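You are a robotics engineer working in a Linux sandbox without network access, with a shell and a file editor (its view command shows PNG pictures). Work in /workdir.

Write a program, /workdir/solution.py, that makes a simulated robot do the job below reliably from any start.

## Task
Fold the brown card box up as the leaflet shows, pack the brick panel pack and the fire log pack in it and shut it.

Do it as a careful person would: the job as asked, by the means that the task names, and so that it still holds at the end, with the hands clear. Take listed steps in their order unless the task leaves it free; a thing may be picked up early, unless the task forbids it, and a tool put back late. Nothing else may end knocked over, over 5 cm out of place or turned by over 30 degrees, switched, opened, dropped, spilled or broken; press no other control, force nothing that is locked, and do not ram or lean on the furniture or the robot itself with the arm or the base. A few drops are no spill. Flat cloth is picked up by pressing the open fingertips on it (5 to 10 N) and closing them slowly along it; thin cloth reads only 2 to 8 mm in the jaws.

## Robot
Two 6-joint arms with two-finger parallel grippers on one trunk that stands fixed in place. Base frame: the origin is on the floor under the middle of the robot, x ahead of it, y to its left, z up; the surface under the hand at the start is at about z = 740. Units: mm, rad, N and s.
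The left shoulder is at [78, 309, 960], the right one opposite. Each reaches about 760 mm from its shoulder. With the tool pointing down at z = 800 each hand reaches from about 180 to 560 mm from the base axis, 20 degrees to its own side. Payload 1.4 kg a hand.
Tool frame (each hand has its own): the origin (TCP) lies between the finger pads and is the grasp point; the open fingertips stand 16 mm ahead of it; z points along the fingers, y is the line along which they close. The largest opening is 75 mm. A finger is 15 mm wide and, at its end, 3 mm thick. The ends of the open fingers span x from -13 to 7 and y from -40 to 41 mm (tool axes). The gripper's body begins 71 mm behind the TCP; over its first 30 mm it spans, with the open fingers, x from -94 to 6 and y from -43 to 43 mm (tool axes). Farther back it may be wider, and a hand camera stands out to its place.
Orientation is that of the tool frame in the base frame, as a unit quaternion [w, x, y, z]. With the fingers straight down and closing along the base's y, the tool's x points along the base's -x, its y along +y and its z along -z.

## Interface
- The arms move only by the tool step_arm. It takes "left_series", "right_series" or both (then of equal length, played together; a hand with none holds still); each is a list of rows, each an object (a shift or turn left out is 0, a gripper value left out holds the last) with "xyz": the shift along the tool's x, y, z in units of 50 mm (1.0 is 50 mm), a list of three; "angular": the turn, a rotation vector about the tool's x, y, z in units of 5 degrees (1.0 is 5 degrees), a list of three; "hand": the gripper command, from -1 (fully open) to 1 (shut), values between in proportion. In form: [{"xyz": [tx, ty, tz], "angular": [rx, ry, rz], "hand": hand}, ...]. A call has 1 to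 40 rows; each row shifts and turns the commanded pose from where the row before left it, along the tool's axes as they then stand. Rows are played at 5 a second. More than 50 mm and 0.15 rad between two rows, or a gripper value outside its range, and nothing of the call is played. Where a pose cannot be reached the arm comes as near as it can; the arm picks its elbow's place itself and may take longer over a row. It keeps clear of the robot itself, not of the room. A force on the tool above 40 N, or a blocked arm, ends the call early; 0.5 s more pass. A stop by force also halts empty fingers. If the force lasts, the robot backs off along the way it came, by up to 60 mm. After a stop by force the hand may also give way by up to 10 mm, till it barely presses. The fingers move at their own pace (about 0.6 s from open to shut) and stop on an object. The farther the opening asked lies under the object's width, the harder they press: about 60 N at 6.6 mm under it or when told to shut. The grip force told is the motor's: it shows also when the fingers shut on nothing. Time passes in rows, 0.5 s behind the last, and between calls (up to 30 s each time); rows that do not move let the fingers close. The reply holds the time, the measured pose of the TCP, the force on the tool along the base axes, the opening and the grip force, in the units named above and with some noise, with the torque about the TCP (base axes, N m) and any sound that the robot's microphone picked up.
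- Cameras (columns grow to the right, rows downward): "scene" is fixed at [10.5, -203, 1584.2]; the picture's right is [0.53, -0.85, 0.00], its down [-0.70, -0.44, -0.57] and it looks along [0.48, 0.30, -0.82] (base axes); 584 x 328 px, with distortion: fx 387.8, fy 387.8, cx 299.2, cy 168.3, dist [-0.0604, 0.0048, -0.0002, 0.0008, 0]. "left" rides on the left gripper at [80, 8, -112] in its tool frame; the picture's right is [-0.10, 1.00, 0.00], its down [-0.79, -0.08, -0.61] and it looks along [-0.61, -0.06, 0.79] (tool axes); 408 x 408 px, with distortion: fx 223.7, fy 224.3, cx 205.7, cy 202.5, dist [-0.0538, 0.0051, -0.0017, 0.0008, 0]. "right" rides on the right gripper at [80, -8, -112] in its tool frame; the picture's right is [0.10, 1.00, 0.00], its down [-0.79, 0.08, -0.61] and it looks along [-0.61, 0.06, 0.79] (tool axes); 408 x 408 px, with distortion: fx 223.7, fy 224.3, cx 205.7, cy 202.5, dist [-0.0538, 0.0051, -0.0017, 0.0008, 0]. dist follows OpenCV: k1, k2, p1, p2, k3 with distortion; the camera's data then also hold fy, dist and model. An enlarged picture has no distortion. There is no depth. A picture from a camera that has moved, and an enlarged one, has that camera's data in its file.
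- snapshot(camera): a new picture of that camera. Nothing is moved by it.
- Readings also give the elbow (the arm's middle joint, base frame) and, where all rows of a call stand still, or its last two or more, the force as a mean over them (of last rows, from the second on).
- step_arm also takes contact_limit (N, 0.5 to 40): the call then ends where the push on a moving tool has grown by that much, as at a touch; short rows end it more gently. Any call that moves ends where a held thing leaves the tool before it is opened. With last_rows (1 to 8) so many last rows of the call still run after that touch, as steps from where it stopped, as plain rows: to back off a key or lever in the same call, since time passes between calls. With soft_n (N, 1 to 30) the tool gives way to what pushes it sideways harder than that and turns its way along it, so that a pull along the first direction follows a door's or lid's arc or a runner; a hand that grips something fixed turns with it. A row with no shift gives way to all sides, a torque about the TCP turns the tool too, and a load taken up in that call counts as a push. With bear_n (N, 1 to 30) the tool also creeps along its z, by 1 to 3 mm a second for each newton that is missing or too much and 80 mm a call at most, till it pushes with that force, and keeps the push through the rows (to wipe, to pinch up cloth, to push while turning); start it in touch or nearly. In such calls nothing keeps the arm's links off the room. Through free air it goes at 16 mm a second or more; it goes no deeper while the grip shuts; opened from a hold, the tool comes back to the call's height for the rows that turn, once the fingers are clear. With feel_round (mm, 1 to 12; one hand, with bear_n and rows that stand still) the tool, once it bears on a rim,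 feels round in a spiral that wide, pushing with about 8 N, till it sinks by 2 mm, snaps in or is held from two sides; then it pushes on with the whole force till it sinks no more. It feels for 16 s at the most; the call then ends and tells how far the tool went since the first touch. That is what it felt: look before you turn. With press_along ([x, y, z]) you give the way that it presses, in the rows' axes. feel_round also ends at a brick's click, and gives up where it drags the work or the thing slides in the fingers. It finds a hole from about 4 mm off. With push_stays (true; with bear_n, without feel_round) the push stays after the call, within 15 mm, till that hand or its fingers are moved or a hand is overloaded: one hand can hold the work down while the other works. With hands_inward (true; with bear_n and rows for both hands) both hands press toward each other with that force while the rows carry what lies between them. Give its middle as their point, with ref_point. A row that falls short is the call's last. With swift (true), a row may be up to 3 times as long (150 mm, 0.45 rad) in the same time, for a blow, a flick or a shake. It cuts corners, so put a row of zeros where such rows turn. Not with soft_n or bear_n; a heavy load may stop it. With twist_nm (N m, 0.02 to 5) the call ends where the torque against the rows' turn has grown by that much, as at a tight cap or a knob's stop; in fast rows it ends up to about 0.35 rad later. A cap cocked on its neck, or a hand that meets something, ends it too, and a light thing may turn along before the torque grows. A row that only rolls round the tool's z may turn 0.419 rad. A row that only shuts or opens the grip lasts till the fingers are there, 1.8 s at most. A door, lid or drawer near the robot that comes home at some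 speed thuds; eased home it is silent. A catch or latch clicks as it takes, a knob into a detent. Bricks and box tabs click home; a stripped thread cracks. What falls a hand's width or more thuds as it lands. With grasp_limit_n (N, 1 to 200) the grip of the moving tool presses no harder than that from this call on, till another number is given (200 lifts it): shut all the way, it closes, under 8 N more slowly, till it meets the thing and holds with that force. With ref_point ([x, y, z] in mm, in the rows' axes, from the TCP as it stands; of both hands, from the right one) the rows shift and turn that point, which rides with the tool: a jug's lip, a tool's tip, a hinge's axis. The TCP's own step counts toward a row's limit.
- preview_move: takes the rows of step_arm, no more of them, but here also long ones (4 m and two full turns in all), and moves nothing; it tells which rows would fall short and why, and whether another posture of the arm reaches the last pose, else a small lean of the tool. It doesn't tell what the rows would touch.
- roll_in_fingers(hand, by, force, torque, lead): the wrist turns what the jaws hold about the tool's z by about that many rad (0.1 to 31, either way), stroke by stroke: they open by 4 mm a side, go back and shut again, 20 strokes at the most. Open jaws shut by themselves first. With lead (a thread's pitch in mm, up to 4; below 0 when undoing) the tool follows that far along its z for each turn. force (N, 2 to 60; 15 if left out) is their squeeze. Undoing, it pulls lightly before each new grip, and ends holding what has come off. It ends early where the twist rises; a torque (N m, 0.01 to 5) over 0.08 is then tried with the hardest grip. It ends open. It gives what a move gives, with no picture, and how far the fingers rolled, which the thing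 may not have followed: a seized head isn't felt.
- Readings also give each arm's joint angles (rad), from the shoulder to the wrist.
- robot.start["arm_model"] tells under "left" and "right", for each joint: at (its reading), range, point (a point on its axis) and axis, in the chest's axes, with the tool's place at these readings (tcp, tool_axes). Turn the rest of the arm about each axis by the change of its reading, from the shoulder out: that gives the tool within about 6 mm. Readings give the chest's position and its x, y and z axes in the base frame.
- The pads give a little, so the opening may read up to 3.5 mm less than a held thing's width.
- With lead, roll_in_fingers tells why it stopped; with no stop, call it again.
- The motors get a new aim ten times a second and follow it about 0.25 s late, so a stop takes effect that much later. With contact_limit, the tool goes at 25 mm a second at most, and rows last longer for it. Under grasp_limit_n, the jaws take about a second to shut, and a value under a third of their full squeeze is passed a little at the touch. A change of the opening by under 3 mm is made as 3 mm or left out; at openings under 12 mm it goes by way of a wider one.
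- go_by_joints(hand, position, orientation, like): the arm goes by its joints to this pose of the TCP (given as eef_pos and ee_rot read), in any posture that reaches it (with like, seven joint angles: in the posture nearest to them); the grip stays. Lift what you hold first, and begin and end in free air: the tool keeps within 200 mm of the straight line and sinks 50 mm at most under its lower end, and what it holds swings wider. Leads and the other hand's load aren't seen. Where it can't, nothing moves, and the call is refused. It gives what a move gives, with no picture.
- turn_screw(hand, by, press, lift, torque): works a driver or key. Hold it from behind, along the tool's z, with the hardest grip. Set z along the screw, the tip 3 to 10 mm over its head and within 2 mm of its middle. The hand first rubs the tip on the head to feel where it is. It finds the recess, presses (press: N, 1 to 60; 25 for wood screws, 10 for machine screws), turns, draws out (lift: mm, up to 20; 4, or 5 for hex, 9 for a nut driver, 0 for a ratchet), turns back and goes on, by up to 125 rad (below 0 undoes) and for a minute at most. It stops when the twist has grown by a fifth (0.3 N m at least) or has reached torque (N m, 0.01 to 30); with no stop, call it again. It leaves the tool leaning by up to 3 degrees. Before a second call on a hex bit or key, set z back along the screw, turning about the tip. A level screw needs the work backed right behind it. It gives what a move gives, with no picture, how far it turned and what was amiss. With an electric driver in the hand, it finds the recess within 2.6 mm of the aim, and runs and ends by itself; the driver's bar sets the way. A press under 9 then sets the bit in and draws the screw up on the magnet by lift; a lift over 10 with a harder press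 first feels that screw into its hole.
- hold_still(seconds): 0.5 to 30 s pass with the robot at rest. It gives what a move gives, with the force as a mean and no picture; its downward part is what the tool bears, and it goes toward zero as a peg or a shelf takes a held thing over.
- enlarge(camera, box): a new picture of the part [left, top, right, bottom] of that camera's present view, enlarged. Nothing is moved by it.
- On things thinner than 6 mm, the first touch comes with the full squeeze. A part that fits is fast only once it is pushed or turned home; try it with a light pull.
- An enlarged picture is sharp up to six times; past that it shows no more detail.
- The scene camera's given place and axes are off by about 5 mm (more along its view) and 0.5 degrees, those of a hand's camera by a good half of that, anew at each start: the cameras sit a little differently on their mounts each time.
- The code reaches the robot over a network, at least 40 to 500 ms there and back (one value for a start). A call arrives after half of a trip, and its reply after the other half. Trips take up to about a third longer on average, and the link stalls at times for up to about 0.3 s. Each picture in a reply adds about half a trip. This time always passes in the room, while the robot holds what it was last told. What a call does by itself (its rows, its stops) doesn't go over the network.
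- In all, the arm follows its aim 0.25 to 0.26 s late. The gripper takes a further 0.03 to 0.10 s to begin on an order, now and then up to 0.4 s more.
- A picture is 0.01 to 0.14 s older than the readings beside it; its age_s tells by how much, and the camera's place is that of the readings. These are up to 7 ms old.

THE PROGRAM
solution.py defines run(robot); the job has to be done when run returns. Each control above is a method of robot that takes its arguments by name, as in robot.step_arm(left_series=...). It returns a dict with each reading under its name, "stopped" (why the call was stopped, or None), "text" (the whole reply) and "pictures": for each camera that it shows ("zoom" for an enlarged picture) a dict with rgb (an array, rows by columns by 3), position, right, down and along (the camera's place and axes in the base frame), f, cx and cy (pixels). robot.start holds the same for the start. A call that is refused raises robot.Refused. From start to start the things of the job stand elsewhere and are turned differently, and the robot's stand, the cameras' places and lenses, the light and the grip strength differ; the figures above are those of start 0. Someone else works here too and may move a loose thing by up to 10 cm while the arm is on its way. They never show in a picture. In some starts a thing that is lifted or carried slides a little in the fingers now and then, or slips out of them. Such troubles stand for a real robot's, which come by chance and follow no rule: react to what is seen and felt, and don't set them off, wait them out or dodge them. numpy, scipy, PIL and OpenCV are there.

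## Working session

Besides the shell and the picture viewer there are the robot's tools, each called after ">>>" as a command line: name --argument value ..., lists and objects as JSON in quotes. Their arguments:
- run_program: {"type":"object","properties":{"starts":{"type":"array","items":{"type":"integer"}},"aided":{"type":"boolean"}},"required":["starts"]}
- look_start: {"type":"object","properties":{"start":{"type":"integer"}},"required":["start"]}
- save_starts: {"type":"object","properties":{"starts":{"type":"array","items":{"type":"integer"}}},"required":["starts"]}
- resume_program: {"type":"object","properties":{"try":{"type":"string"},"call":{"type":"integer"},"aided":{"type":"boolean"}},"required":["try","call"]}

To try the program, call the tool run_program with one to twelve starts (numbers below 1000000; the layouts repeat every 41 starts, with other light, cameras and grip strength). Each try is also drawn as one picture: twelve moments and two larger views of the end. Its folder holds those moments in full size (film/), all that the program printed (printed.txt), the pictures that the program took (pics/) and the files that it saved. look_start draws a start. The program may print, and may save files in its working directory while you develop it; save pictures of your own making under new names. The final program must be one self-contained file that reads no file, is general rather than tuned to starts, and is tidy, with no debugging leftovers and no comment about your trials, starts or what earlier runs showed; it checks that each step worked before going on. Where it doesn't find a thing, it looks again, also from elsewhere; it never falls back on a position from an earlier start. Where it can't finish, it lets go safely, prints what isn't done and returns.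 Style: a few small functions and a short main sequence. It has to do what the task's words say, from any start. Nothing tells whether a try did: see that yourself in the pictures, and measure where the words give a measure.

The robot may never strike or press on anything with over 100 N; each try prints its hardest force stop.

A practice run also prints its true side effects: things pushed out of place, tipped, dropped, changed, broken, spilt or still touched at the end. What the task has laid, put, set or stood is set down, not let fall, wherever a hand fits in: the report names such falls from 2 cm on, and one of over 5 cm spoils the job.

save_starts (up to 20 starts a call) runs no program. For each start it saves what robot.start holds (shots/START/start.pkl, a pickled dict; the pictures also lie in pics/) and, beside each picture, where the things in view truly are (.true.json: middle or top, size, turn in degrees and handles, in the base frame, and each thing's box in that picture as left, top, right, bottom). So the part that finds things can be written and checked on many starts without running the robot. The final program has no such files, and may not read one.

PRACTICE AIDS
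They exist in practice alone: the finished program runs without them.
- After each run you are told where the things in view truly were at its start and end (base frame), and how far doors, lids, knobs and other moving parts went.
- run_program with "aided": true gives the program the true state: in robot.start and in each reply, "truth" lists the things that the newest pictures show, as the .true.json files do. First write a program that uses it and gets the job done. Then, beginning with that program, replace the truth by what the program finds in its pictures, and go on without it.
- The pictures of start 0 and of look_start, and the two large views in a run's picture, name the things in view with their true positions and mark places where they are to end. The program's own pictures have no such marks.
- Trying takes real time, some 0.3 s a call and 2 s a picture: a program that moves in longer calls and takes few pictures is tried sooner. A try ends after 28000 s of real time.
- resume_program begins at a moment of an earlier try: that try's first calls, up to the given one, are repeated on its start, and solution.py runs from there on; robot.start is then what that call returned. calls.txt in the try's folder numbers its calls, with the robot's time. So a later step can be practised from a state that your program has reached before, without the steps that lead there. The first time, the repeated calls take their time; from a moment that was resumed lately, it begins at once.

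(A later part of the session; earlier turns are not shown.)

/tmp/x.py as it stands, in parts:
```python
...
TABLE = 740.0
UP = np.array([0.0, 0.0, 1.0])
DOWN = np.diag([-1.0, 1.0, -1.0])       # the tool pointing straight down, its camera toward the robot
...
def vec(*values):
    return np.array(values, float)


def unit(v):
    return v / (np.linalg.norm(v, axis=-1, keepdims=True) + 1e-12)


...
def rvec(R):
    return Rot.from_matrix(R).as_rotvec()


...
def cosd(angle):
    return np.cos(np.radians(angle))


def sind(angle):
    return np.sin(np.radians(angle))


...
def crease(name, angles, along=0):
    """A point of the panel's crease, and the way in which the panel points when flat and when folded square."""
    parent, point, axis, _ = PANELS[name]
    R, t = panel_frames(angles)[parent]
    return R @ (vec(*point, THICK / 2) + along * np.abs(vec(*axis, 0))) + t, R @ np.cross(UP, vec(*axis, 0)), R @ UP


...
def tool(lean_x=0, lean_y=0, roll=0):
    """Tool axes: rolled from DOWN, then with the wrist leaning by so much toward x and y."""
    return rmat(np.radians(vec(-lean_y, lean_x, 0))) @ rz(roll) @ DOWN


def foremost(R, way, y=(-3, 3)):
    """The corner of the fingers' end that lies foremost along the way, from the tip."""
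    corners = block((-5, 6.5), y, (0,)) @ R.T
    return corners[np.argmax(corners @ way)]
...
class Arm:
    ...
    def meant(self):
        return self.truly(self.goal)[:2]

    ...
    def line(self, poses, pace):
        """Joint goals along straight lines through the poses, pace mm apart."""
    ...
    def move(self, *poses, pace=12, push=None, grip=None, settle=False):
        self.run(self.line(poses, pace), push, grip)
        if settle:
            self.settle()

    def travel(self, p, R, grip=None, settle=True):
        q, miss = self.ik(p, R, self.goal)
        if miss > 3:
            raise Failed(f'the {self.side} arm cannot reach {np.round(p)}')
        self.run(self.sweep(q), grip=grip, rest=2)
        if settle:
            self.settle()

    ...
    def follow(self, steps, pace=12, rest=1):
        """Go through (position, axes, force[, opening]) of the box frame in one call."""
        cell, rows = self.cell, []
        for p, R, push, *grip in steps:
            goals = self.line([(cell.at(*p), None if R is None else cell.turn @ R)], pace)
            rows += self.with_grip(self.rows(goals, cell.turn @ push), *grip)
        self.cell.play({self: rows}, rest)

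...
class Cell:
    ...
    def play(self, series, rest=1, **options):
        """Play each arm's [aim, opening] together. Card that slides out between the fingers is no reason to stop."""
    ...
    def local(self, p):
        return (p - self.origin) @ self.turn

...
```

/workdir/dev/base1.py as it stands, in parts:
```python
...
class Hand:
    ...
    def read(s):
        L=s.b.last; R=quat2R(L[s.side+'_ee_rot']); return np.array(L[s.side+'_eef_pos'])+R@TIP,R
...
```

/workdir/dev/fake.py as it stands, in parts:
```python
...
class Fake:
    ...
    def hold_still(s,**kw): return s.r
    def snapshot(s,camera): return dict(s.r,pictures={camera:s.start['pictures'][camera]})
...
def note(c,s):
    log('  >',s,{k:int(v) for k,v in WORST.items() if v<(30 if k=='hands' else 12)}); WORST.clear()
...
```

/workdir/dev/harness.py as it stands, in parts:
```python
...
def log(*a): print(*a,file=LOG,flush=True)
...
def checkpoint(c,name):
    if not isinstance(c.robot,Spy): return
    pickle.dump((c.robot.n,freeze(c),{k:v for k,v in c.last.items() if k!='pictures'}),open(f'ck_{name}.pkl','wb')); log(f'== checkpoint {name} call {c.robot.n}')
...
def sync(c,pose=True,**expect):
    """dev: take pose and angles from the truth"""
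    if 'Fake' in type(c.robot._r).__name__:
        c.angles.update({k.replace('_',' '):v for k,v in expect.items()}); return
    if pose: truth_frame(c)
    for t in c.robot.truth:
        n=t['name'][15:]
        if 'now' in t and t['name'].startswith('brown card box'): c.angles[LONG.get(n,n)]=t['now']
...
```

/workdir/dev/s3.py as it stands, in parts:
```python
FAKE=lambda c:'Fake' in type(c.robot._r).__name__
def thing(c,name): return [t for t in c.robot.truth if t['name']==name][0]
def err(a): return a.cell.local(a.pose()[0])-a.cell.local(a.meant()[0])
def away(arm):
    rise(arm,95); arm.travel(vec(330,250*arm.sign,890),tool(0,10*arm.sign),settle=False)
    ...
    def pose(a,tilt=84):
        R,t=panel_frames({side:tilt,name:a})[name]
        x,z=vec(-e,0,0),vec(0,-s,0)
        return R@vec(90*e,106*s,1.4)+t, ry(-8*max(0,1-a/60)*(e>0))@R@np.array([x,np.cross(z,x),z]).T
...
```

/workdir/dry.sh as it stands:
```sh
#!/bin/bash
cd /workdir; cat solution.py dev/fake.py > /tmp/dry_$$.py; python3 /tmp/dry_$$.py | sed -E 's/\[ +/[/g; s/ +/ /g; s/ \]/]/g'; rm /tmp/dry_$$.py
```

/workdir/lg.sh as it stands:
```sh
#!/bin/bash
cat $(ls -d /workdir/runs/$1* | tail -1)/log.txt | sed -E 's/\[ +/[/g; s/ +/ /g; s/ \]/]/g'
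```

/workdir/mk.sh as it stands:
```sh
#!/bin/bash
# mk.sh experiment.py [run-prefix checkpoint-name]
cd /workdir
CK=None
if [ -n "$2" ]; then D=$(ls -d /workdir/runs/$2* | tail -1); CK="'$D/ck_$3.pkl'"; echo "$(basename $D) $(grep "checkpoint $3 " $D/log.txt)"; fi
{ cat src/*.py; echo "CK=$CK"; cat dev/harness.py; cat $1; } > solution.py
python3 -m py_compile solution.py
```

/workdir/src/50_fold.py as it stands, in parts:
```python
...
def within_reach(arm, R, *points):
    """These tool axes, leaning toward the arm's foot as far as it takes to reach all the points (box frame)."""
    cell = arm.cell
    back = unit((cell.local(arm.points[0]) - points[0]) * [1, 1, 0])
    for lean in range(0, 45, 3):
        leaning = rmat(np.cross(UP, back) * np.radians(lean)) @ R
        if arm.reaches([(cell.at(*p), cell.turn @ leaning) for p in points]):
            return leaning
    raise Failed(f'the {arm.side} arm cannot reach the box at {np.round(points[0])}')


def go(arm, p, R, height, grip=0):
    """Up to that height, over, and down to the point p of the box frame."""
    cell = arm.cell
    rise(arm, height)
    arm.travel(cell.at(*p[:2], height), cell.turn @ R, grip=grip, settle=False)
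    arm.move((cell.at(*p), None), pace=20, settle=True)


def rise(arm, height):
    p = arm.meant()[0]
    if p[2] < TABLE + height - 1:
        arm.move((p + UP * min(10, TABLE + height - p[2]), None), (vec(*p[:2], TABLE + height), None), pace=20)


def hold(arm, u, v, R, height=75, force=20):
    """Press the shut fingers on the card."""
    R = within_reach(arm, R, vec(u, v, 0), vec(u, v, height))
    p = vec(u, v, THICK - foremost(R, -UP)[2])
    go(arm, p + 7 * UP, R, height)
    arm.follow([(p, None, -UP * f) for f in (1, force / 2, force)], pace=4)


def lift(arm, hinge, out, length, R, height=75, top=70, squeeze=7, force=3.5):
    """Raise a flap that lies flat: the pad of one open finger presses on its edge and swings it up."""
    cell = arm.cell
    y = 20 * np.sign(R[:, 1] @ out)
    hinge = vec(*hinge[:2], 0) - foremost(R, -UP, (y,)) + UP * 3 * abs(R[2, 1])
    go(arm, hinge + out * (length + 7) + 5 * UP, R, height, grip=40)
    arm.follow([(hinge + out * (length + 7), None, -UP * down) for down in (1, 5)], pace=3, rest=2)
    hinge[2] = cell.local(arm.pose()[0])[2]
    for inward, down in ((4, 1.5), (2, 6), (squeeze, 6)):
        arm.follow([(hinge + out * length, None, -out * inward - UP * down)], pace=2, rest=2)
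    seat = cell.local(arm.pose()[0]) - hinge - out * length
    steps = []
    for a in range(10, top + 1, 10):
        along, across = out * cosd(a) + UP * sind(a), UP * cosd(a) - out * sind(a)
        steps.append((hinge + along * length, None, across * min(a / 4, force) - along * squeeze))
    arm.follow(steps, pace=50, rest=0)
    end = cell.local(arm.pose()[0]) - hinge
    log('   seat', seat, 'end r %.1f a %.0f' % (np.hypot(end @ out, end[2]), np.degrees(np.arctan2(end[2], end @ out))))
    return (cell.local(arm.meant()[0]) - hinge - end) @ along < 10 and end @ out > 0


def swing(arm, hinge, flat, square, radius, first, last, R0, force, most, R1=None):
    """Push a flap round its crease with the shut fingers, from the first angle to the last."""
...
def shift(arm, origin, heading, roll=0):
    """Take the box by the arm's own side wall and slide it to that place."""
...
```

View /workdir/pics/a.png

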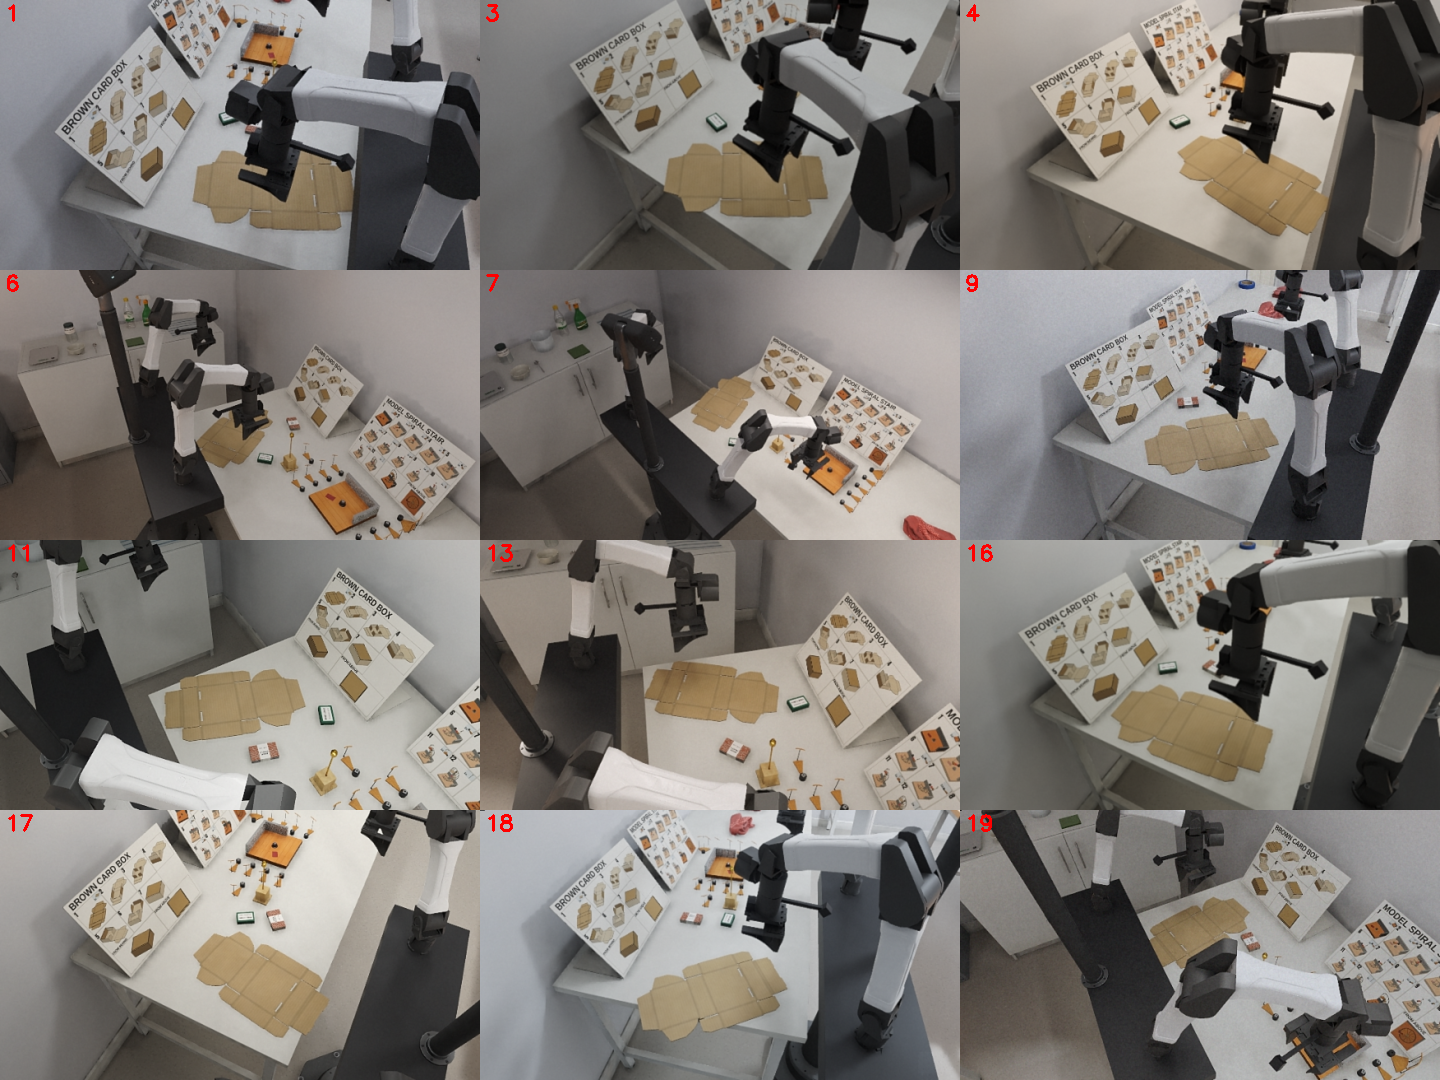

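```bash
cd /workdir && cat > dev/s6.py <<'E'
def slide_pack(c,arm,name,way,a0,a1,force):
    t=thing(c,name); p0=vec(*t['centre'][:2],TABLE+17)
    def at(p,a): R=tool(*a); return p-UP*foremost(R,-UP)[2]-foremost(R,-UP)*[1,1,0],R
    p,R=at(p0,a0); rise(arm,90); arm.travel(p+UP*70,R,grip=0,settle=False); arm.move((p+UP*7,None),pace=20,settle=True)
    for f in (1,force/2,force): arm.move((p,None),push=-UP*f,pace=4)
    rows=[]
    for s in np.linspace(0,1,13)[1:]:
        p,R=at(p0+s*(vec(*way,TABLE+17)-p0),vec(*a0)+s*(vec(*a1)-a0))
        rows+=arm.rows(arm.line([(p,R)],50),force*(0.45*unit((p-arm.meant()[0])*[1,1,0])-UP))
    c.play({arm:rows},rest=2); e=arm.pose()[0]-arm.meant()[0]
    arm.move(*[(arm.pose()[0]+UP*z,None) for z in (4,12,70)],pace=20); c.snapshot('scene')
    if not FAKE(c): t=thing(c,name)
    note(c,f"slid {e} to {t['centre']} {t['yaw']} {t['tilt']}")
def wing(c,arm,other):
    s=arm.sign; name=arm.side+' wing'
    away(arm); hold(other,185,-27*s,tool(-12,-17*s,0)); note(c,'hold')
    for _ in range(3):
        h,f,q=crease(name,c.angles,188)
        R=within_reach(arm,tool(0,6*s),h+f*72,h+f*30+UP*75,h+f*72+UP*75)
        ok=lift(arm,h,f,42.3,R); note(c,f'lift {ok} {np.degrees(rvec(R@DOWN.T))}'); rise(arm,70); sync(c,**{name:35})
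        if ok: break
    assert c.angles[name]>15
    R=within_reach(arm,tool(0,14*s),h+f*54+UP*70,h-f*35+UP*80)
    go(arm,h+f*54+UP*8,R,70)
    short=swing(arm,h,f,q,34,12,154,R,3,7); note(c,f'over {short:.1f}'); c.last=c.robot.hold_still(seconds=8)
    swing(arm,h,f,q,34,154,80,R,0,0); sync(c,**{name:92}); note(c,'rest'); rise(arm,80)
def experiment(c):
    L,R=c.arms; sync(c); c.robot.verbose=False
    slide_pack(c,R,'fire log pack',(480,-195),(-50,0,90),(-30,0,90),6)
    if FAKE(c): thing(c,'fire log pack')['centre']=[480,-195,748]
    slide_pack(c,R,'fire log pack',(330,-290),(0,0,15),(0,0,15),6); away(R)
    w=shift(R,vec(345,0,TABLE),0); note(c,f'shifted {w}'); sync(c); checkpoint(c,'A2')
    wing(c,R,L); wing(c,L,R); away(R); away(L); checkpoint(c,'wings')
E
./mk.sh "dev/s3.py dev/s4.py dev/s5.py dev/s6.py" 043 front && ./dry.sh
```

```text
043_start0 == checkpoint front call 285
 > slid [0.7 -1.4 0.1] to [567.0, -209.0, 748.0] -74.0 0 {'right-front': 4, 'rightfinger-top': 11, 'rightfinger-front': 11, 'right-top': 1, 'right-right side': 1, 'right-right front ear': 0}
Traceback (most recent call last):
 File "/tmp/dry_8151.py", line 688, in run
 try: experiment(c)
 ~~~~~~~~~~^^^
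 File "/tmp/dry_8151.py", line 937, in experiment
 if FAKE(c): thing(c,'fire log pack')['centre']=[480,-195,748]
 ~~~~~^^^^^^^^^^^^^^^^^^^
 File "/tmp/dry_8151.py", line 703, in thing
 def thing(c,name): return [t for t in c.robot.truth if t['name']==name][0]
 ~~~~~~~~~~~~~~~~~~~~~~~~~~~~~~~~~~~~~~~~~~~~~^^^
IndexError: list index out of range
```

```bash
cd /workdir && python3 - <<'E'
s=open('dev/s6.py').read()
s=s.replace("def slide_pack(c,arm,name,way,a0,a1,force):\n    t=thing(c,name); p0=vec(*t['centre'][:2],TABLE+17)","def slide_pack(c,arm,name,t,way,a0,a1,force):\n    p0=vec(*t['centre'][:2],TABLE+17)")
s=s.replace("""    if not FAKE(c): t=thing(c,name)
    note(c,f"slid {e} to {t['centre']} {t['yaw']} {t['tilt']}")""","""    t=([x for x in c.robot.truth if x['name']==name and not FAKE(c)]+[dict(centre=way,yaw=None,tilt=None)])[0]
    note(c,f"slid {e} to {t['centre']} {t['yaw']} {t['tilt']}"); return t""")
a=s.index('def experiment')
s=s[:a]+'''def experiment(c):
    L,R=c.arms; sync(c); c.robot.verbose=False
    w=shift(R,vec(345,0,TABLE),0); note(c,f'shifted {w}'); sync(c,not FAKE(c))
    t=slide_pack(c,R,'fire log pack',dict(centre=(567,-209)),(480,-195),(-50,0,-90),(-30,0,-70),6)
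    slide_pack(c,R,'fire log pack',t,(330,-290),(0,0,15),(0,0,15),6); away(R); checkpoint(c,'A2')
    wing(c,R,L); wing(c,L,R); away(R); away(L); checkpoint(c,'wings')
'''
open('dev/s6.py','w').write(s)
E
./mk.sh "dev/s3.py dev/s4.py dev/s5.py dev/s6.py" 043 front && ./dry.sh
```

```text
043_start0 == checkpoint front call 285
 > shifted 0.0 {'rightfinger-right side': 7}
 > slid [0.7 -1.5 -0.] to (480, -195) None None {'right-rod': 9}
 > slid [-0.6 1.1 -0.1] to (330, -290) None None {}
== checkpoint A2 call 318
 > hold {}
n
 try: experiment(c)
 ~~~~~~~~~~^^^
 File "/tmp/dry_8184.py", line 939, in experiment
 wing(c,R,L); wing(c,L,R); away(R); away(L); checkpoint(c,'wings')
 ~~~~^^^^^^^
 File "/tmp/dry_8184.py", line 927, in wing
 ok=lift(arm,h,f,42.3,R); note(c,f'lift {ok} {np.degrees(rvec(R@DOWN.T))}'); rise(arm,70); sync(c,**{name:35})
 File "/tmp/dry_8184.py", line 573, in lift
 go(arm, hinge + out * (length + 7) + 5 * UP, R, height, grip=40)
 ~~^^^^^^^^^^^^^^^^^^^^^^^^^^^^^^^^^^^^^^^^^^^^^^^^^^^^^^^^^^^^^^
 File "/tmp/dry_8184.py", line 550, in go
 arm.travel(cell.at(*p[:2], height), cell.turn @ R, grip=grip, settle=False)
 ~~~~~~~~~~^^^^^^^^^^^^^^^^^^^^^^^^^^^^^^^^^^^^^^^^^^^^^^^^^^^^^^^^^^^^^^^^^
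 File "/tmp/dry_8184.py", line 320, in travel
 raise Failed(f'the {self.side} arm cannot reach {np.round(p)}')
Failed: the right arm cannot reach [539. -101. 815.]
```

```bash
cd /workdir && sed -i 's/if arm.reaches(\[(cell.at(\*p), cell.turn @ leaning) for p in points\]):/if arm.reaches([(cell.at(*p - 12 * back), cell.turn @ leaning) for p in points]):/' src/50_fold.py && sed -i 's/(-50,0,-90),(-30,0,-70)/(-45,12,-90),(-30,12,-70)/' dev/s6.py && ./mk.sh "dev/s3.py dev/s4.py dev/s5.py dev/s6.py" 043 front && ./dry.sh
```

```text
043_start0 == checkpoint front call 285
 > shifted 0.0 {'rightfinger-right side': 7}
 > slid [0.7 -1.5 0.] to (480, -195) None None {}
 > slid [-0.6 1.1 -0.1] to (330, -290) None None {}
== checkpoint A2 call 314
 > hold {}
 seat [-0. -0. -0.] end r 42.9 a 69
 > lift True [8.8 -8.5 0.4] {}
iment
 wing(c,R,L); wing(c,L,R); away(R); away(L); checkpoint(c,'wings')
 ~~~~^^^^^^^
 File "/tmp/dry_8218.py", line 927, in wing
 ok=lift(arm,h,f,42.3,R); note(c,f'lift {ok} {np.degrees(rvec(R@DOWN.T))}'); rise(arm,70); sync(c,**{name:35})
 ~~~~^^^^^^^^
 File "/tmp/dry_8218.py", line 557, in rise
 arm.move((p + UP * min(10, TABLE + height - p[2]), None), (vec(*p[:2], TABLE + height), None), pace=20)
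 ~~~~~~~~^^^^^^^^^^^^^^^^^^^^^^^^^^^^^^^^^^^^^^^^^^^^^^^^^^^^^^^^^^^^^^^^^^^^^^^^^^^^^^^^^^^^^^^^^^^^^^^
 File "/tmp/dry_8218.py", line 313, in move
 self.run(self.line(poses, pace), push, grip)
 ~~~~~~~~~^^^^^^^^^^^^^
 File "/tmp/dry_8218.py", line 238, in line
 raise Failed(f'the {self.side} arm cannot reach {np.round(p)}')
Failed: the right arm cannot reach [539. -67. 810.]
```

```bash
cd /workdir && python3 - <<'E'
s=open('src/50_fold.py').read()
s=s.replace("""    y = 20 * np.sign(R[:, 1] @ out)
""","""    R = within_reach(arm, R, hinge + out * length, hinge - out * 10 + UP * height)
    y = 20 * np.sign(R[:, 1] @ out)
""")
open('src/50_fold.py','w').write(s)
s=open('dev/s6.py').read()
s=s.replace("R=within_reach(arm,tool(0,6*s),h+f*72,h+f*30+UP*75,h+f*72+UP*75)","R=tool(0,4*s)")
s=s.replace("vec(345,0,TABLE)","vec(335,0,TABLE)")
open('dev/s6.py','w').write(s)
E
./mk.sh "dev/s3.py dev/s4.py dev/s5.py dev/s6.py" 043 front && ./dry.sh
```

```text
043_start0 == checkpoint front call 285
 > shifted 0.0 {'rightfinger-right side': 7, 'rightfinger-right back ear': 8}
 > slid [0.7 -1.5 0.] to (480, -195) None None {}
 > slid [-0.6 1.1 -0.1] to (330, -290) None None {}
== checkpoint A2 call 314
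 > hold {}
 seat [-0. -0. -0.] end r 42.9 a 69
 > lift True [4. 0. 0.] {}
 > over 0.8 {'rightfinger-right wing': 7}
 > rest {}
 > hold {'right-right wing': 11}
 seat [-0. 0. -0.] end r 42.9 a 69
 > lift True [-4. 0. 0.] {'right-right wing': 11}
 > over 0.8 {'leftfinger-left wing': 7, 'right-right wing': 11}
 > rest {'right-right wing': 11}
== checkpoint wings call 363
```

```bash
cd /workdir && sed -i 's/hold(other,185,-27\*s/hold(other,185,-22*s/' dev/s6.py && ./mk.sh "dev/s3.py dev/s4.py dev/s5.py dev/s6.py" 043 front && ./dry.sh | tail -7
```

```text
043_start0 == checkpoint front call 285
 > rest {'hands': 29}
 > hold {}
 seat [-0. 0. -0.] end r 42.9 a 69
 > lift True [-4. 0. 0.] {}
 > over 0.8 {'hands': 27, 'leftfinger-left wing': 7}
 > rest {'hands': 27}
== checkpoint wings call 363
```

>>> resume_program --try "043_start0" --call 285 --aided true

```text
start 0: the program ran to its end; ended at 656 s after 23 calls; force stops 0; side effects: none; picture: runs/054_start0/film.png
truly, at the start (base frame, mm): brown card box middle [400.0, 26.0, 741.0], turned -66.0 degrees; brick panel pack middle [437.0, -188.0, 748.0], turned -82.0 degrees; brown card box inside top [402.0, 27.0, 743.0], turned -66.0 degrees; fire log pack middle [567.0, -209.0, 748.0], turned -74.0 degrees; brass tie rod middle [555.0, -309.0, 836.0], turned 90.0 degrees; brown card box right front ear middle [359.0, -103.0, 741.0], turned to -0.0 degrees (shut 90.0, open 0.0); brown card box right side middle [441.0, -67.0, 741.0], turned to -0.0 degrees (shut 90.0, open 0.0); stair tread middle [532.0, -420.0, 773.0], turned 96.0 degrees; brown card box inner wall middle [265.0, -32.0, 741.0], turned to -0.0 degrees (shut 90.0, open 0.0); brown card box wall top middle [292.0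, -21.0, 741.0], turned to -0.0 degrees (shut 90.0, open 0.0); stair tread middle [653.0, -307.0, 773.0], turned 84.0 degrees; brown card box front wall middle [318.0, -10.0, 741.0], turned to -0.0 degrees (shut 90.0, open 0.0); brown card box right back ear middle [523.0, -31.0, 741.0], turned to 0.0 degrees (shut 90.0, open 0.0); brown card box left back ear middle [441.0, 156.0, 741.0], turned to 0.0 degrees (shut 90.0, open 0.0); brown card box left lid wing middle [526.0, 181.0, 741.0], turned to 0.0 degrees (shut 90.0, open 0.0); brown card box back wall middle [483.0, 62.0, 741.0], turned to -0.0 degrees (shut 90.0, open 0.0)
truly, at the end (base frame, mm): brown card box middle [334.0, 1.0, 742.0], turned -91.0 degrees; brick panel pack middle [343.0, -398.0, 748.0], turned 180.0 degrees; brown card box inside top [335.0, 1.0, 743.0], turned -91.0 degrees; fire log pack middle [626.0, -195.0, 748.0], turned -72.0 degrees; brass tie rod middle [555.0, -309.0, 836.0], turned 90.0 degrees; brown card box right lid wing middle [510.0, -93.0, 742.0], turned to 0.1 degrees (shut 90.0, open 0.0); brown card box right back ear middle [396.0, -49.0, 767.0], turned to 84.9 degrees (shut 90.0, open 0.0); brown card box right side middle [333.0, -76.0, 767.0], turned to 89.5 degrees (shut 90.0, open 0.0); brown card box back wall middle [423.0, -1.0, 742.0], turned to -0.1 degrees (shut 90.0, open 0.0); brown card box left side middle [335.0, 77.0, 767.0], turned to 89.2 degrees (shut 90.0, open 0.0); brown card box lid middle [508.0, -2.0, 742.0], turned to 0.1 degrees (shut 90.0, open 0.0); brown card box left back ear middle [398.0, 48.0, 767.0], turned to 83.2 degrees (shut 90.0, open 0.0); stair tread middle [653.0, -307.0, 773.0], turned 84.0 degrees; brown card box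 lid flap middle [588.0, -3.0, 742.0], turned to 0.0 degrees (shut 90.0, open 0.0); brown card box wall top middle [273.0, 1.0, 793.0], turned to 89.0 degrees (shut 90.0, open 0.0); brown card box inner wall middle [276.0, 1.0, 767.0], turned to 90.2 degrees (shut 90.0, open 0.0)
truly, parts that move: brown card box right front ear turns from 90 (shut) to 0 (open) degrees: -0 at the start, -0 to -0 on the way, -0 at the end; brown card box right side turns from 90 (shut) to 0 (open) degrees: -0 at the start, -0 to 89.5 on the way, 89.5 at the end; brown card box inner wall turns from 90 (shut) to 0 (open) degrees: -0 at the start, -0 to 90.2 on the way, 90.2 at the end; brown card box wall top turns from 90 (shut) to 0 (open) degrees: -0 at the start, -0 to 89 on the way, 89 at the end; brown card box front wall turns from 90 (shut) to 0 (open) degrees: -0 at the start, -0 to 89.4 on the way, 89.4 at the end; brown card box right back ear turns from 90 (shut) to 0 (open) degrees: 0 at the start, 0 to 84.9 on the way, 84.9 at the end; brown card box left back ear turns from 90 (shut) to 0 (open) degrees: 0 at the start, 0 to 83.2 on the way, 83.2 at the end; brown card box left lid wing turns from 90 (shut) to 0 (open) degrees: 0 at the start, 0 to 0.2 on the way, 0.2 at the end
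```

```bash
cd /workdir; ./lg.sh
```

```text
 > shifted 2.4 #297 box(334,1,742;-1) FW=89 IW=90 LB=83 LS=89 RB=85 RS=90 WT=89
 > slid [-26.5 -4.1 -18.7] to [626.0, -195.0, 748.0] -72.0 0 #307 box(334,1,742;-1) IW=90 LB=83 LS=89 RB=85 RS=90 WT=89
Traceback (most recent call last):
 File "solution.py", line 689, in run
 try: experiment(c)
 ~~~~~~~~~~^^^
 File "solution.py", line 939, in experiment
 slide_pack(c,R,'fire log pack',t,(330,-290),(0,0,15),(0,0,15),6); away(R); checkpoint(c,'A2')
 ~~~~~~~~~~^^^^^^^^^^^^^^^^^^^^^^^^^^^^^^^^^^^^^^^^^^^^^^^^^^^^^^
 File "solution.py", line 912, in slide_pack
 p,R=at(p0,a0); rise(arm,90); arm.travel(p+UP*70,R,grip=0,settle=False); arm.move((p+UP*7,None),pace=20,settle=True)
 ~~~~~~~~~~^^^^^^^^^^^^^^^^^^^^^^^^^^^^^^^
 File "solution.py", line 320, in travel
 raise Failed(f'the {self.side} arm cannot reach {np.round(p)}')
<run_path>.Failed: the right arm cannot reach [620. -193. 827.]
```

```bash
cd /workdir; tail -24 runs/054_start0/calls.txt | cut -c1-160; ls runs/054_start0/film
```

```text
285 609.7 s step_arm
286 614.2 s step_arm
287 615.6 s step_arm
288 616.9 s step_arm
289 618.1 s step_arm
290 619.4 s step_arm
291 620.7 s step_arm
292 622.0 s step_arm
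293 626.1 s step_arm
294 631.8 s step_arm
295 633.0 s step_arm
296 634.9 s step_arm
297 636.6 s step_arm
298 641.4 s step_arm
299 643.1 s step_arm
300 644.4 s step_arm
301 645.6 s step_arm
302 646.9 s step_arm
303 648.0 s step_arm
304 649.0 s step_arm
305 652.5 s step_arm
306 654.8 s step_arm
307 654.9 s snapshot
308 656.3 s step_arm
00_605s.png
01_605s.png
02_641s.png
03_641s.png
04_641s.png
05_641s.png
06_655s.png
07_655s.png
08_655s.png
09_655s.png
10_656s.png
11_656s.png
```

View /workdir/runs/054_start0/film.png

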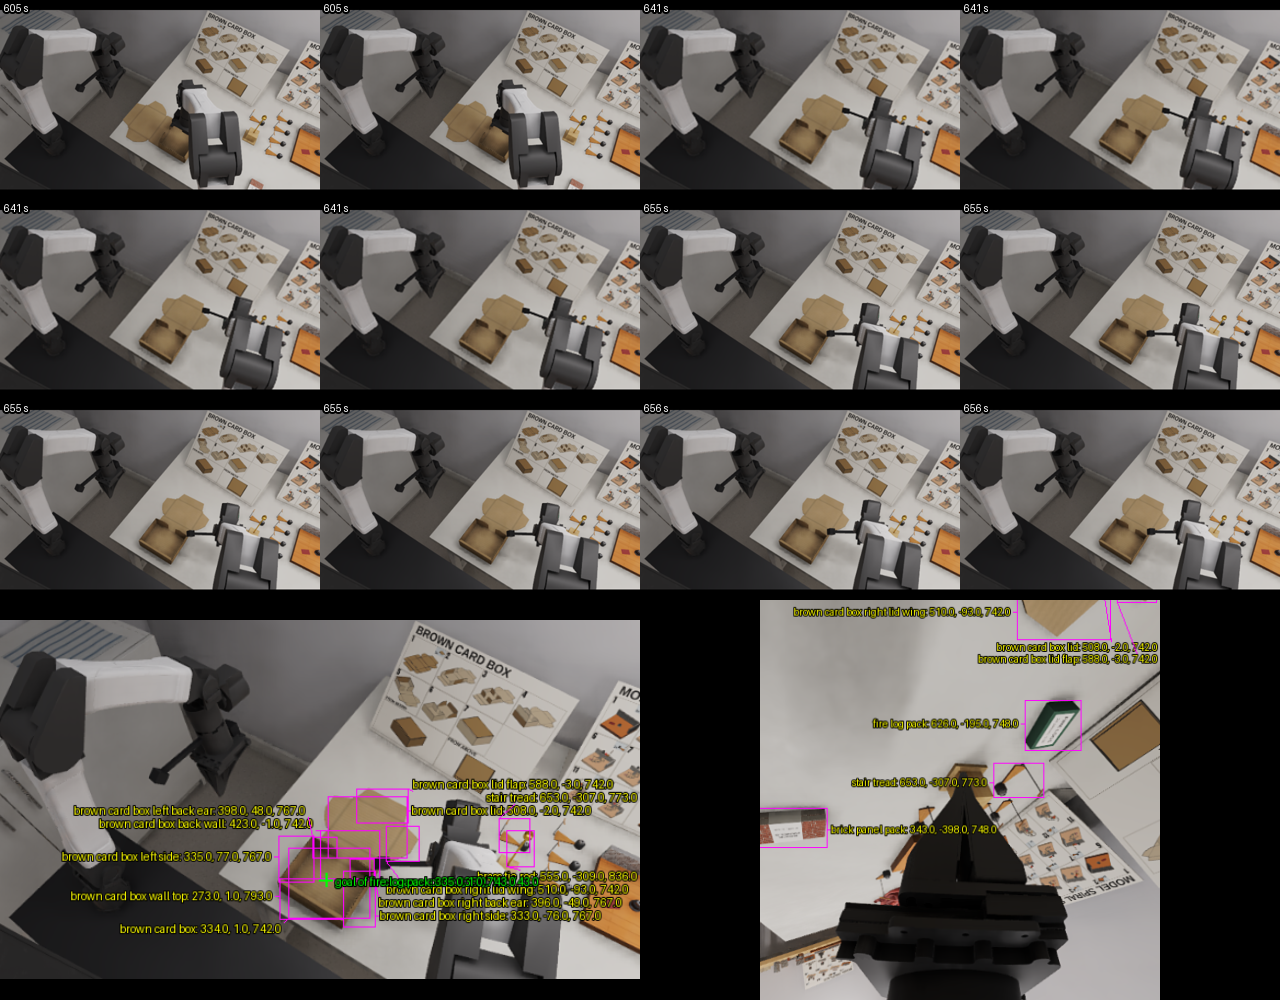

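```bash
cd /workdir && python3 - <<'E'
s=open('dev/s6.py').read()
a=s.index('def slide_pack'); b=s.index('def wing(')
s='''def where(c,name,t): return ([x for x in c.robot.truth if x['name']==name and not FAKE(c)]+[t])[0]
def slide_pack(c,arm,name,t,way,a0,a1,force,drag=0.3):
    p0=vec(*t['centre'][:2],TABLE+17)
    def at(p,a): R=tool(*a); return p-foremost(R,-UP),R
    def say(s):
        x=where(c,name,dict(centre=None,yaw=None,tilt=None)); p,R=arm.pose(); log('  ',s,p+foremost(R,-UP),p-arm.meant()[0],x['centre'],x['yaw'],x['tilt'])
    p,R=at(p0,a0); rise(arm,90); arm.travel(p+UP*70,R,grip=0,settle=False); say('over'); arm.move((p+UP*7,None),pace=20,settle=True); say('near')
    for f in (1,force/2,force): arm.move((p,None),push=-UP*f,pace=4); say(f)
    for seg in np.linspace(0,1,13)[1:].reshape(4,3):
        rows=[]
        for s in seg:
            p,R=at(p0+s*(vec(*way,TABLE+17)-p0),vec(*a0)+s*(vec(*a1)-a0))
            rows+=arm.rows(arm.line([(p,R)],50),force*(drag*unit((p-arm.meant()[0])*[1,1,0])-UP))
        c.play({arm:rows},rest=2); say(s)
    arm.move(*[(arm.pose()[0]+UP*z,None) for z in (4,12,70)],pace=20); c.snapshot('scene'); say('up')
    note(c,'slid'); return where(c,name,dict(centre=way))
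'''+s[b:]
a=s.index('def experiment')
s=s[:a]+'''def experiment(c):
    L,R=c.arms; sync(c); c.robot.verbose=False
    w=shift(R,vec(335,0,TABLE),0); note(c,f'shifted {w}'); sync(c,not FAKE(c)); checkpoint(c,'A2')
    try:
        t=slide_pack(c,R,'fire log pack',dict(centre=(567,-209)),(480,-195),(-45,12,-90),(-30,12,-70),6)
        slide_pack(c,R,'fire log pack',t,(330,-290),(-28,0,15),(0,0,15),6)
    except Failed as e: log(e)
    away(R)
    wing(c,R,L); wing(c,L,R); away(R); away(L); checkpoint(c,'wings')
'''
s=s.replace("185,-22*s","185,-25*s")
open('dev/s6.py','w').write(s)
E
./mk.sh "dev/s3.py dev/s4.py dev/s5.py dev/s6.py" 043 front && ./dry.sh | grep ">"
```

```text
043_start0 == checkpoint front call 285
 > shifted 0.0 {'rightfinger-right side': 7, 'rightfinger-right back ear': 8}
 > slid {}
 > slid {}
 > hold {}
 > lift True [4. 0. 0.] {}
 > over 0.8 {'rightfinger-right wing': 7}
 > rest {}
 > hold {}
 > lift True [-4. 0. 0.] {}
 > over 0.8 {'leftfinger-left wing': 7}
 > rest {}
```

>>> resume_program --try "043_start0" --call 285 --aided true

```text
start 0: the program ran to its end; ended at 851 s after 138 calls; force stops 0; side effects: order box lid is still touched; picture: runs/055_start0/film.png
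truly, at the start (base frame, mm): brown card box middle [400.0, 26.0, 741.0], turned -66.0 degrees; brick panel pack middle [437.0, -188.0, 748.0], turned -82.0 degrees; brown card box inside top [402.0, 27.0, 743.0], turned -66.0 degrees; fire log pack middle [567.0, -209.0, 748.0], turned -74.0 degrees; brass tie rod middle [555.0, -309.0, 836.0], turned 90.0 degrees; brown card box right front ear middle [359.0, -103.0, 741.0], turned to -0.0 degrees (shut 90.0, open 0.0); brown card box right side middle [441.0, -67.0, 741.0], turned to -0.0 degrees (shut 90.0, open 0.0); stair tread middle [532.0, -420.0, 773.0], turned 96.0 degrees; brown card box inner wall middle [265.0, -32.0, 741.0], turned to -0.0 degrees (shut 90.0, open 0.0); brown card box wall top middle [292.0, -21.0, 741.0], turned to -0.0 degrees (shut 90.0, open 0.0); stair tread middle [653.0, -307.0, 773.0], turned 84.0 degrees; brown card box front wall middle [318.0, -10.0, 741.0], turned to -0.0 degrees (shut 90.0, open 0.0); brown card box right back ear middle [523.0, -31.0, 741.0], turned to 0.0 degrees (shut 90.0, open 0.0); brown card box left back ear middle [441.0, 156.0, 741.0], turned to 0.0 degrees (shut 90.0, open 0.0); brown card box left lid wing middle [526.0, 181.0, 741.0], turned to 0.0 degrees (shut 90.0, open 0.0); brown card box back wall middle [483.0, 62.0, 741.0], turned to -0.0 degrees (shut 90.0, open 0.0)
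truly, at the end (base frame, mm): brown card box middle [333.0, 0.0, 742.0], turned -91.0 degrees; brick panel pack middle [343.0, -398.0, 748.0], turned 180.0 degrees; brown card box inside top [335.0, 0.0, 743.0], turned -91.0 degrees; fire log pack middle [308.0, -285.0, 748.0], turned -73.0 degrees; brown card box right lid wing middle [510.0, -73.0, 760.0], turned to 94.2 degrees (shut 90.0, open 0.0); brown card box lid middle [508.0, -2.0, 741.0], turned to 0.0 degrees (shut 90.0, open 0.0); brown card box lid flap middle [588.0, -4.0, 741.0], turned to 0.1 degrees (shut 90.0, open 0.0); brown card box left lid wing middle [512.0, 88.0, 741.0], turned to 0.0 degrees (shut 90.0, open 0.0); brown card box back wall middle [423.0, -1.0, 742.0], turned to -0.0 degrees (shut 90.0, open 0.0); brown card box right back ear middle [396.0, -49.0, 767.0], turned to 84.9 degrees (shut 90.0, open 0.0); brown card box left back ear middle [398.0, 48.0, 767.0], turned to 83.1 degrees (shut 90.0, open 0.0); brown card box right side middle [332.0, -77.0, 767.0], turned to 89.5 degrees (shut 90.0, open 0.0); brown card box left side middle [335.0, 77.0, 767.0], turned to 89.1 degrees (shut 90.0, open 0.0); brown card box inner wall middle [276.0, 1.0, 767.0], turned to 90.2 degrees (shut 90.0, open 0.0); brown card box wall top middle [272.0, 1.0, 793.0], turned to 89.0 degrees (shut 90.0, open 0.0); brown card box front wall middle [269.0, 1.0, 767.0], turned to 89.4 degrees (shut 90.0, open 0.0)
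truly, parts that move: brown card box right front ear turns from 90 (shut) to 0 (open) degrees: -0 at the start, -0 to -0 on the way, -0 at the end; brown card box right side turns from 90 (shut) to 0 (open) degrees: -0 at the start, -0 to 89.6 on the way, 89.5 at the end; brown card box inner wall turns from 90 (shut) to 0 (open) degrees: -0 at the start, -0 to 90.2 on the way, 90.2 at the end; brown card box wall top turns from 90 (shut) to 0 (open) degrees: -0 at the start, -0 to 89 on the way, 89 at the end; brown card box front wall turns from 90 (shut) to 0 (open) degrees: -0 at the start, -0 to 89.4 on the way, 89.4 at the end; brown card box right back ear turns from 90 (shut) to 0 (open) degrees: 0 at the start, 0 to 84.9 on the way, 84.9 at the end; brown card box left back ear turns from 90 (shut) to 0 (open) degrees: 0 at the start, 0 to 83.2 on the way, 83.1 at the end; brown card box left lid wing turns from 90 (shut) to 0 (open) degrees: 0 at the start, 0 to 0.2 on the way, 0 at the end
```

```bash
cd /workdir; ./lg.sh
```

```text
 > shifted 2.4 #297 box(334,0,742;-1) FW=89 IW=90 LB=83 LS=89 RB=85 RS=90 WT=89
== checkpoint A2 call 297
 over [567.8 -207.5 829.] [0.8 1.4 1.9] [567.0, -209.0, 748.0] -74.0 0
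 near [566.1 -209.3 763.7] [-1. -0.3 -0.3] [626.0, -195.0, 748.0] -72.0 0
 1 [562.4 -210.8 750.9] [-4.4 -1.8 -6.] [626.0, -195.0, 748.0] -72.0 0
 3.0 [551.4 -213.6 738.1] [-15.3 -4.5 -18.9] [626.0, -195.0, 748.0] -72.0 0
 6 [551. -213.7 737.7] [-15.7 -4.6 -19.3] [626.0, -195.0, 748.0] -72.0 0
 0.25 [524.3 -209.6 738.1] [-20.6 -4. -19.] [626.0, -195.0, 748.0] -72.0 0
 0.5 [501.8 -208.8 738.5] [-21.4 -6.7 -18.6] [626.0, -195.0, 748.0] -72.0 0
 0.75 [476.9 -204.2 738.8] [-24.5 -5.6 -18.4] [626.0, -195.0, 748.0] -72.0 0
 1.0 [452.8 -200.6 738.7] [-26.9 -5.5 -18.6] [626.0, -195.0, 748.0] -72.0 0
 up [454.8 -199.2 810.9] [1.6 1.3 2.5] [626.0, -195.0, 748.0] -72.0 0
 > slid #308 box(334,0,742;-1) IW=90 LB=83 LS=89 RB=85 RS=90 WT=89
 over [625.8 -195.3 827.] [-0.2 -0.3 0.] [626.0, -195.0, 748.0] -72.0 0
 near [625.2 -195.1 763.9] [-0.8 -0. -0.1] [626.0, -195.0, 748.0] -72.0 0
 1 [623.6 -195.5 755.] [-2.4 -0.5 -2.] [626.0, -195.0, 748.0] -72.0 0
 3.0 [622.9 -195.5 753.8] [-3.1 -0.5 -3.2] [626.0, -195.0, 748.0] -72.0 0
 6 [622.8 -195.5 753.3] [-3.2 -0.5 -3.7] [626.0, -195.0, 748.0] -72.0 0
 0.25 [549.9 -219.3 754.7] [-2.1 -0.6 -2.3] [553.0, -218.0, 748.0] -73.0 0
 0.5 [474.6 -244.1 755.5] [-3.4 -1.7 -1.5] [477.0, -242.0, 748.0] -73.0 0
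 0.75 [396.2 -266.8 755.4] [-7.8 -0.7 -1.7] [399.0, -265.0, 748.0] -73.0 0
 1.0 [318.7 -291. 756.1] [-11.3 -1. -0.8] [308.0, -285.0, 748.0] -73.0 0
 up [307.9 -288.7 827.] [1.8 -0.6 0.9] [308.0, -285.0, 748.0] -73.0 0
 > slid #324 box(334,0,742;-1) FW=89 IW=90 LB=83 LS=89 RB=85 RS=90 WT=89
 > hold #332 box(334,0,742;-1) IW=90 LB=83 LS=89 RB=85 RS=90 WT=89
 seat [-2.8 3.2 1.] end r 37.6 a 28
 > lift False [4. 0. 0.] #343 box(334,0,742;-1) IW=90 LB=83 LS=89 RB=85 RS=90 RW=25 WT=89
 seat [-4.4 3.9 1.3] end r 27.4 a 83
 > lift False [4. 0. 0.] #356 box(334,0,742;-1) FW=89 IW=90 LB=83 LS=89 RB=85 RS=90 RW=81 WT=89
 seat [-2.5 25.6 3.3] end r 22.9 a 84
 > lift False [4. 0. 0.] #368 box(334,0,742;-1) FW=89 IW=90 LB=83 LS=89 RB=85 RS=90 RW=81 WT=89
 > over -3.7 #375 box(334,0,742;-1) FW=89 IW=90 LB=83 LS=89 RB=85 RS=90 RW=156 WT=89
 > rest #377 box(334,0,742;-1) IW=90 LB=83 LS=89 RB=85 RS=90 RW=94 WT=89
 > hold #386 box(334,0,742;-1) FW=89 IW=90 LB=83 LS=89 RB=85 RS=90 RW=94 WT=89
 seat [-0.1 -2.2 1.7] end r 28.9 a 124
 > lift False [-4. 0. 0.] #396 box(333,0,742;-1) FW=89 IW=90 LB=83 LS=89 RB=85 RS=90 RW=94 WT=89
 seat [3.9 -2.7 2.9] end r 34.8 a 124
 > lift False [-4. 0. 0.] #409 box(333,0,742;-1) FW=89 IW=90 LB=83 LS=89 RB=85 RS=90 RW=94 WT=89
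 seat [1. -1.8 2.6] end r 32.4 a 124
 > lift False [-4. 0. 0.] #422 box(333,0,742;-1) FW=89 IW=90 LB=83 LS=89 RB=85 RS=90 RW=94 WT=89
Traceback (most recent call last):
 File "solution.py", line 689, in run
 try: experiment(c)
 ~~~~~~~~~~^^^
 File "solution.py", line 946, in experiment
 wing(c,R,L); wing(c,L,R); away(R); away(L); checkpoint(c,'wings')
 ~~~~^^^^^^^
 File "solution.py", line 933, in wing
 assert c.angles[name]>15
 ^^^^^^^^^^^^^^^^^
AssertionError
```

```bash
cd /workdir && cat > dev/s7.py <<'E'
def probe(c,arm,name,along,length,R,seat,rise_,tn):
    hinge,out,q=crease(name,c.angles,along); y = 20 * np.sign(R[:, 1] @ out)
    hinge = vec(*hinge[:2], 0) - foremost(R, -UP, (y,)) + UP * 3 * abs(R[2, 1])
    arm.move((c.at(*(hinge + out * (length + 8) + 14 * UP)),c.turn@R)); arm.move((c.at(*(hinge + out * (length + 7) + 5 * UP)),None),settle=True)
    z0=hinge[2]
    def st():
        e=c.local(arm.pose()[0])-hinge; w=[t['now'] for t in c.robot.truth if t['name'].endswith(tn)]
        return f"({e@out-length:.1f},{c.local(arm.pose()[0])[2]-z0:.1f}|{length*sind(w[0]) if w else -9:.1f})"
    arm.follow([(hinge + out * (length + 7), None, -UP * down) for down in (1, 5)], pace=3, rest=2); o=[st()]
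    hinge[2] = c.local(arm.pose()[0])[2]
    for inward, down in seat:
        arm.follow([(hinge + out * length, None, -out * inward - UP * down)], pace=2, rest=2); o.append(st())
    o.append('/')
    for a,f,squeeze in rise_:
        along, across = out * cosd(a) + UP * sind(a), UP * cosd(a) - out * sind(a)
        arm.follow([(hinge + along * length, None, across * f - along * squeeze)],pace=50,rest=1); o.append(st())
    arm.follow([(hinge+out*(length+8)+14*UP,None,0*UP)])
    return ''.join(o)
def experiment(c):
    L,R=c.arms; sync(c); c.robot.verbose=False
    w=shift(R,vec(305,10,TABLE),0); sync(c,not FAKE(c)); away(R); checkpoint(c,'A2')
    hold(R,180,25,tool(-12,-17,0),85,25); note(c,f'hold {err(R)}')
    go(L,vec(178,100,20),tool(0,6),75,grip=40)
    up=lambda s:((0,-2,s),(2,0,s),(5,1,s),(9,1.5,s))
    for seat,s in ((((4,1.5),(2,6),(7,6)),7),(((3,5),(5,5),(7,5)),7),(((4,1.5),(2,6),(4,6)),4),(((5,8),(8,8),(10,8)),10)):
      log(seat)
      for a in ((0,6),(-12,8),(0,1),(0,14)):
        log(' ',a,probe(c,L,'left wing',178,42.3,tool(*a),seat,up(s),'left lid wing')); sync(c,not FAKE(c))
    note(c,'end')
E
./mk.sh "dev/s3.py dev/s4.py dev/s5.py dev/s7.py" 043 front && ./dry.sh | grep -E ">|rror|Fail"
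```

```text
043_start0 == checkpoint front call 285
 > hold [0.8 -0.8 0.4] {'rightfinger-right side': 7, 'rightfinger-right back ear': 8}
 > end {'hands': 7}
```

>>> resume_program --try "043_start0" --call 285 --aided true

```text
start 0: the program ran to its end; ended at 675 s after 37 calls; force stops 0; side effects: order box lid is still touched; order box left dust is still touched; picture: runs/056_start0/film.png
truly, at the start (base frame, mm): brown card box middle [400.0, 26.0, 741.0], turned -66.0 degrees; brick panel pack middle [437.0, -188.0, 748.0], turned -82.0 degrees; brown card box inside top [402.0, 27.0, 743.0], turned -66.0 degrees; fire log pack middle [567.0, -209.0, 748.0], turned -74.0 degrees; brass tie rod middle [555.0, -309.0, 836.0], turned 90.0 degrees; brown card box right front ear middle [359.0, -103.0, 741.0], turned to -0.0 degrees (shut 90.0, open 0.0); brown card box right side middle [441.0, -67.0, 741.0], turned to -0.0 degrees (shut 90.0, open 0.0); stair tread middle [532.0, -420.0, 773.0], turned 96.0 degrees; brown card box inner wall middle [265.0, -32.0, 741.0], turned to -0.0 degrees (shut 90.0, open 0.0); brown card box wall top middle [292.0, -21.0, 741.0], turned to -0.0 degrees (shut 90.0, open 0.0); stair tread middle [653.0, -307.0, 773.0], turned 84.0 degrees; brown card box front wall middle [318.0, -10.0, 741.0], turned to -0.0 degrees (shut 90.0, open 0.0); brown card box right back ear middle [523.0, -31.0, 741.0], turned to 0.0 degrees (shut 90.0, open 0.0); brown card box left back ear middle [441.0, 156.0, 741.0], turned to 0.0 degrees (shut 90.0, open 0.0); brown card box left lid wing middle [526.0, 181.0, 741.0], turned to 0.0 degrees (shut 90.0, open 0.0); brown card box back wall middle [483.0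, 62.0, 741.0], turned to -0.0 degrees (shut 90.0, open 0.0)
truly, at the end (base frame, mm): brown card box middle [304.0, 11.0, 742.0], turned -91.0 degrees; brick panel pack middle [343.0, -398.0, 748.0], turned 180.0 degrees; brown card box inside top [305.0, 11.0, 743.0], turned -91.0 degrees; fire log pack middle [567.0, -209.0, 748.0], turned -74.0 degrees; brown card box left lid wing middle [482.0, 100.0, 742.0], turned to 0.1 degrees (shut 90.0, open 0.0); brown card box lid middle [478.0, 9.0, 741.0], turned to 0.2 degrees (shut 90.0, open 0.0); brown card box lid flap middle [558.0, 8.0, 741.0], turned to 0.0 degrees (shut 90.0, open 0.0); brown card box back wall middle [393.0, 10.0, 742.0], turned to -0.2 degrees (shut 90.0, open 0.0); brown card box right lid wing middle [480.0, -82.0, 742.0], turned to 0.1 degrees (shut 90.0, open 0.0); brown card box left back ear middle [368.0, 59.0, 768.0], turned to 83.2 degrees (shut 90.0, open 0.0); brown card box right back ear middle [366.0, -38.0, 767.0], turned to 84.9 degrees (shut 90.0, open 0.0); brown card box left side middle [304.0, 88.0, 767.0], turned to 89.1 degrees (shut 90.0, open 0.0); brown card box right side middle [303.0, -65.0, 767.0], turned to 89.8 degrees (shut 90.0, open 0.0); brown card box inner wall middle [246.0, 12.0, 767.0], turned to 90.2 degrees (shut 90.0, open 0.0); brown card box wall top middle [243.0, 12.0, 793.0], turned to 89.0 degrees (shut 90.0, open 0.0); brown card box front wall middle [239.0, 12.0, 767.0], turned to 89.4 degrees (shut 90.0, open 0.0)
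truly, parts that move: brown card box right front ear turns from 90 (shut) to 0 (open) degrees: -0 at the start, -0 to -0 on the way, -0 at the end; brown card box right side turns from 90 (shut) to 0 (open) degrees: -0 at the start, -0 to 89.8 on the way, 89.8 at the end; brown card box inner wall turns from 90 (shut) to 0 (open) degrees: -0 at the start, -0 to 90.2 on the way, 90.2 at the end; brown card box wall top turns from 90 (shut) to 0 (open) degrees: -0 at the start, -0 to 89 on the way, 89 at the end; brown card box front wall turns from 90 (shut) to 0 (open) degrees: -0 at the start, -0 to 89.4 on the way, 89.4 at the end; brown card box right back ear turns from 90 (shut) to 0 (open) degrees: 0 at the start, 0 to 84.9 on the way, 84.9 at the end; brown card box left back ear turns from 90 (shut) to 0 (open) degrees: 0 at the start, 0 to 83.2 on the way, 83.2 at the end; brown card box left lid wing turns from 90 (shut) to 0 (open) degrees: 0 at the start, 0 to 0.2 on the way, 0.1 at the end
```

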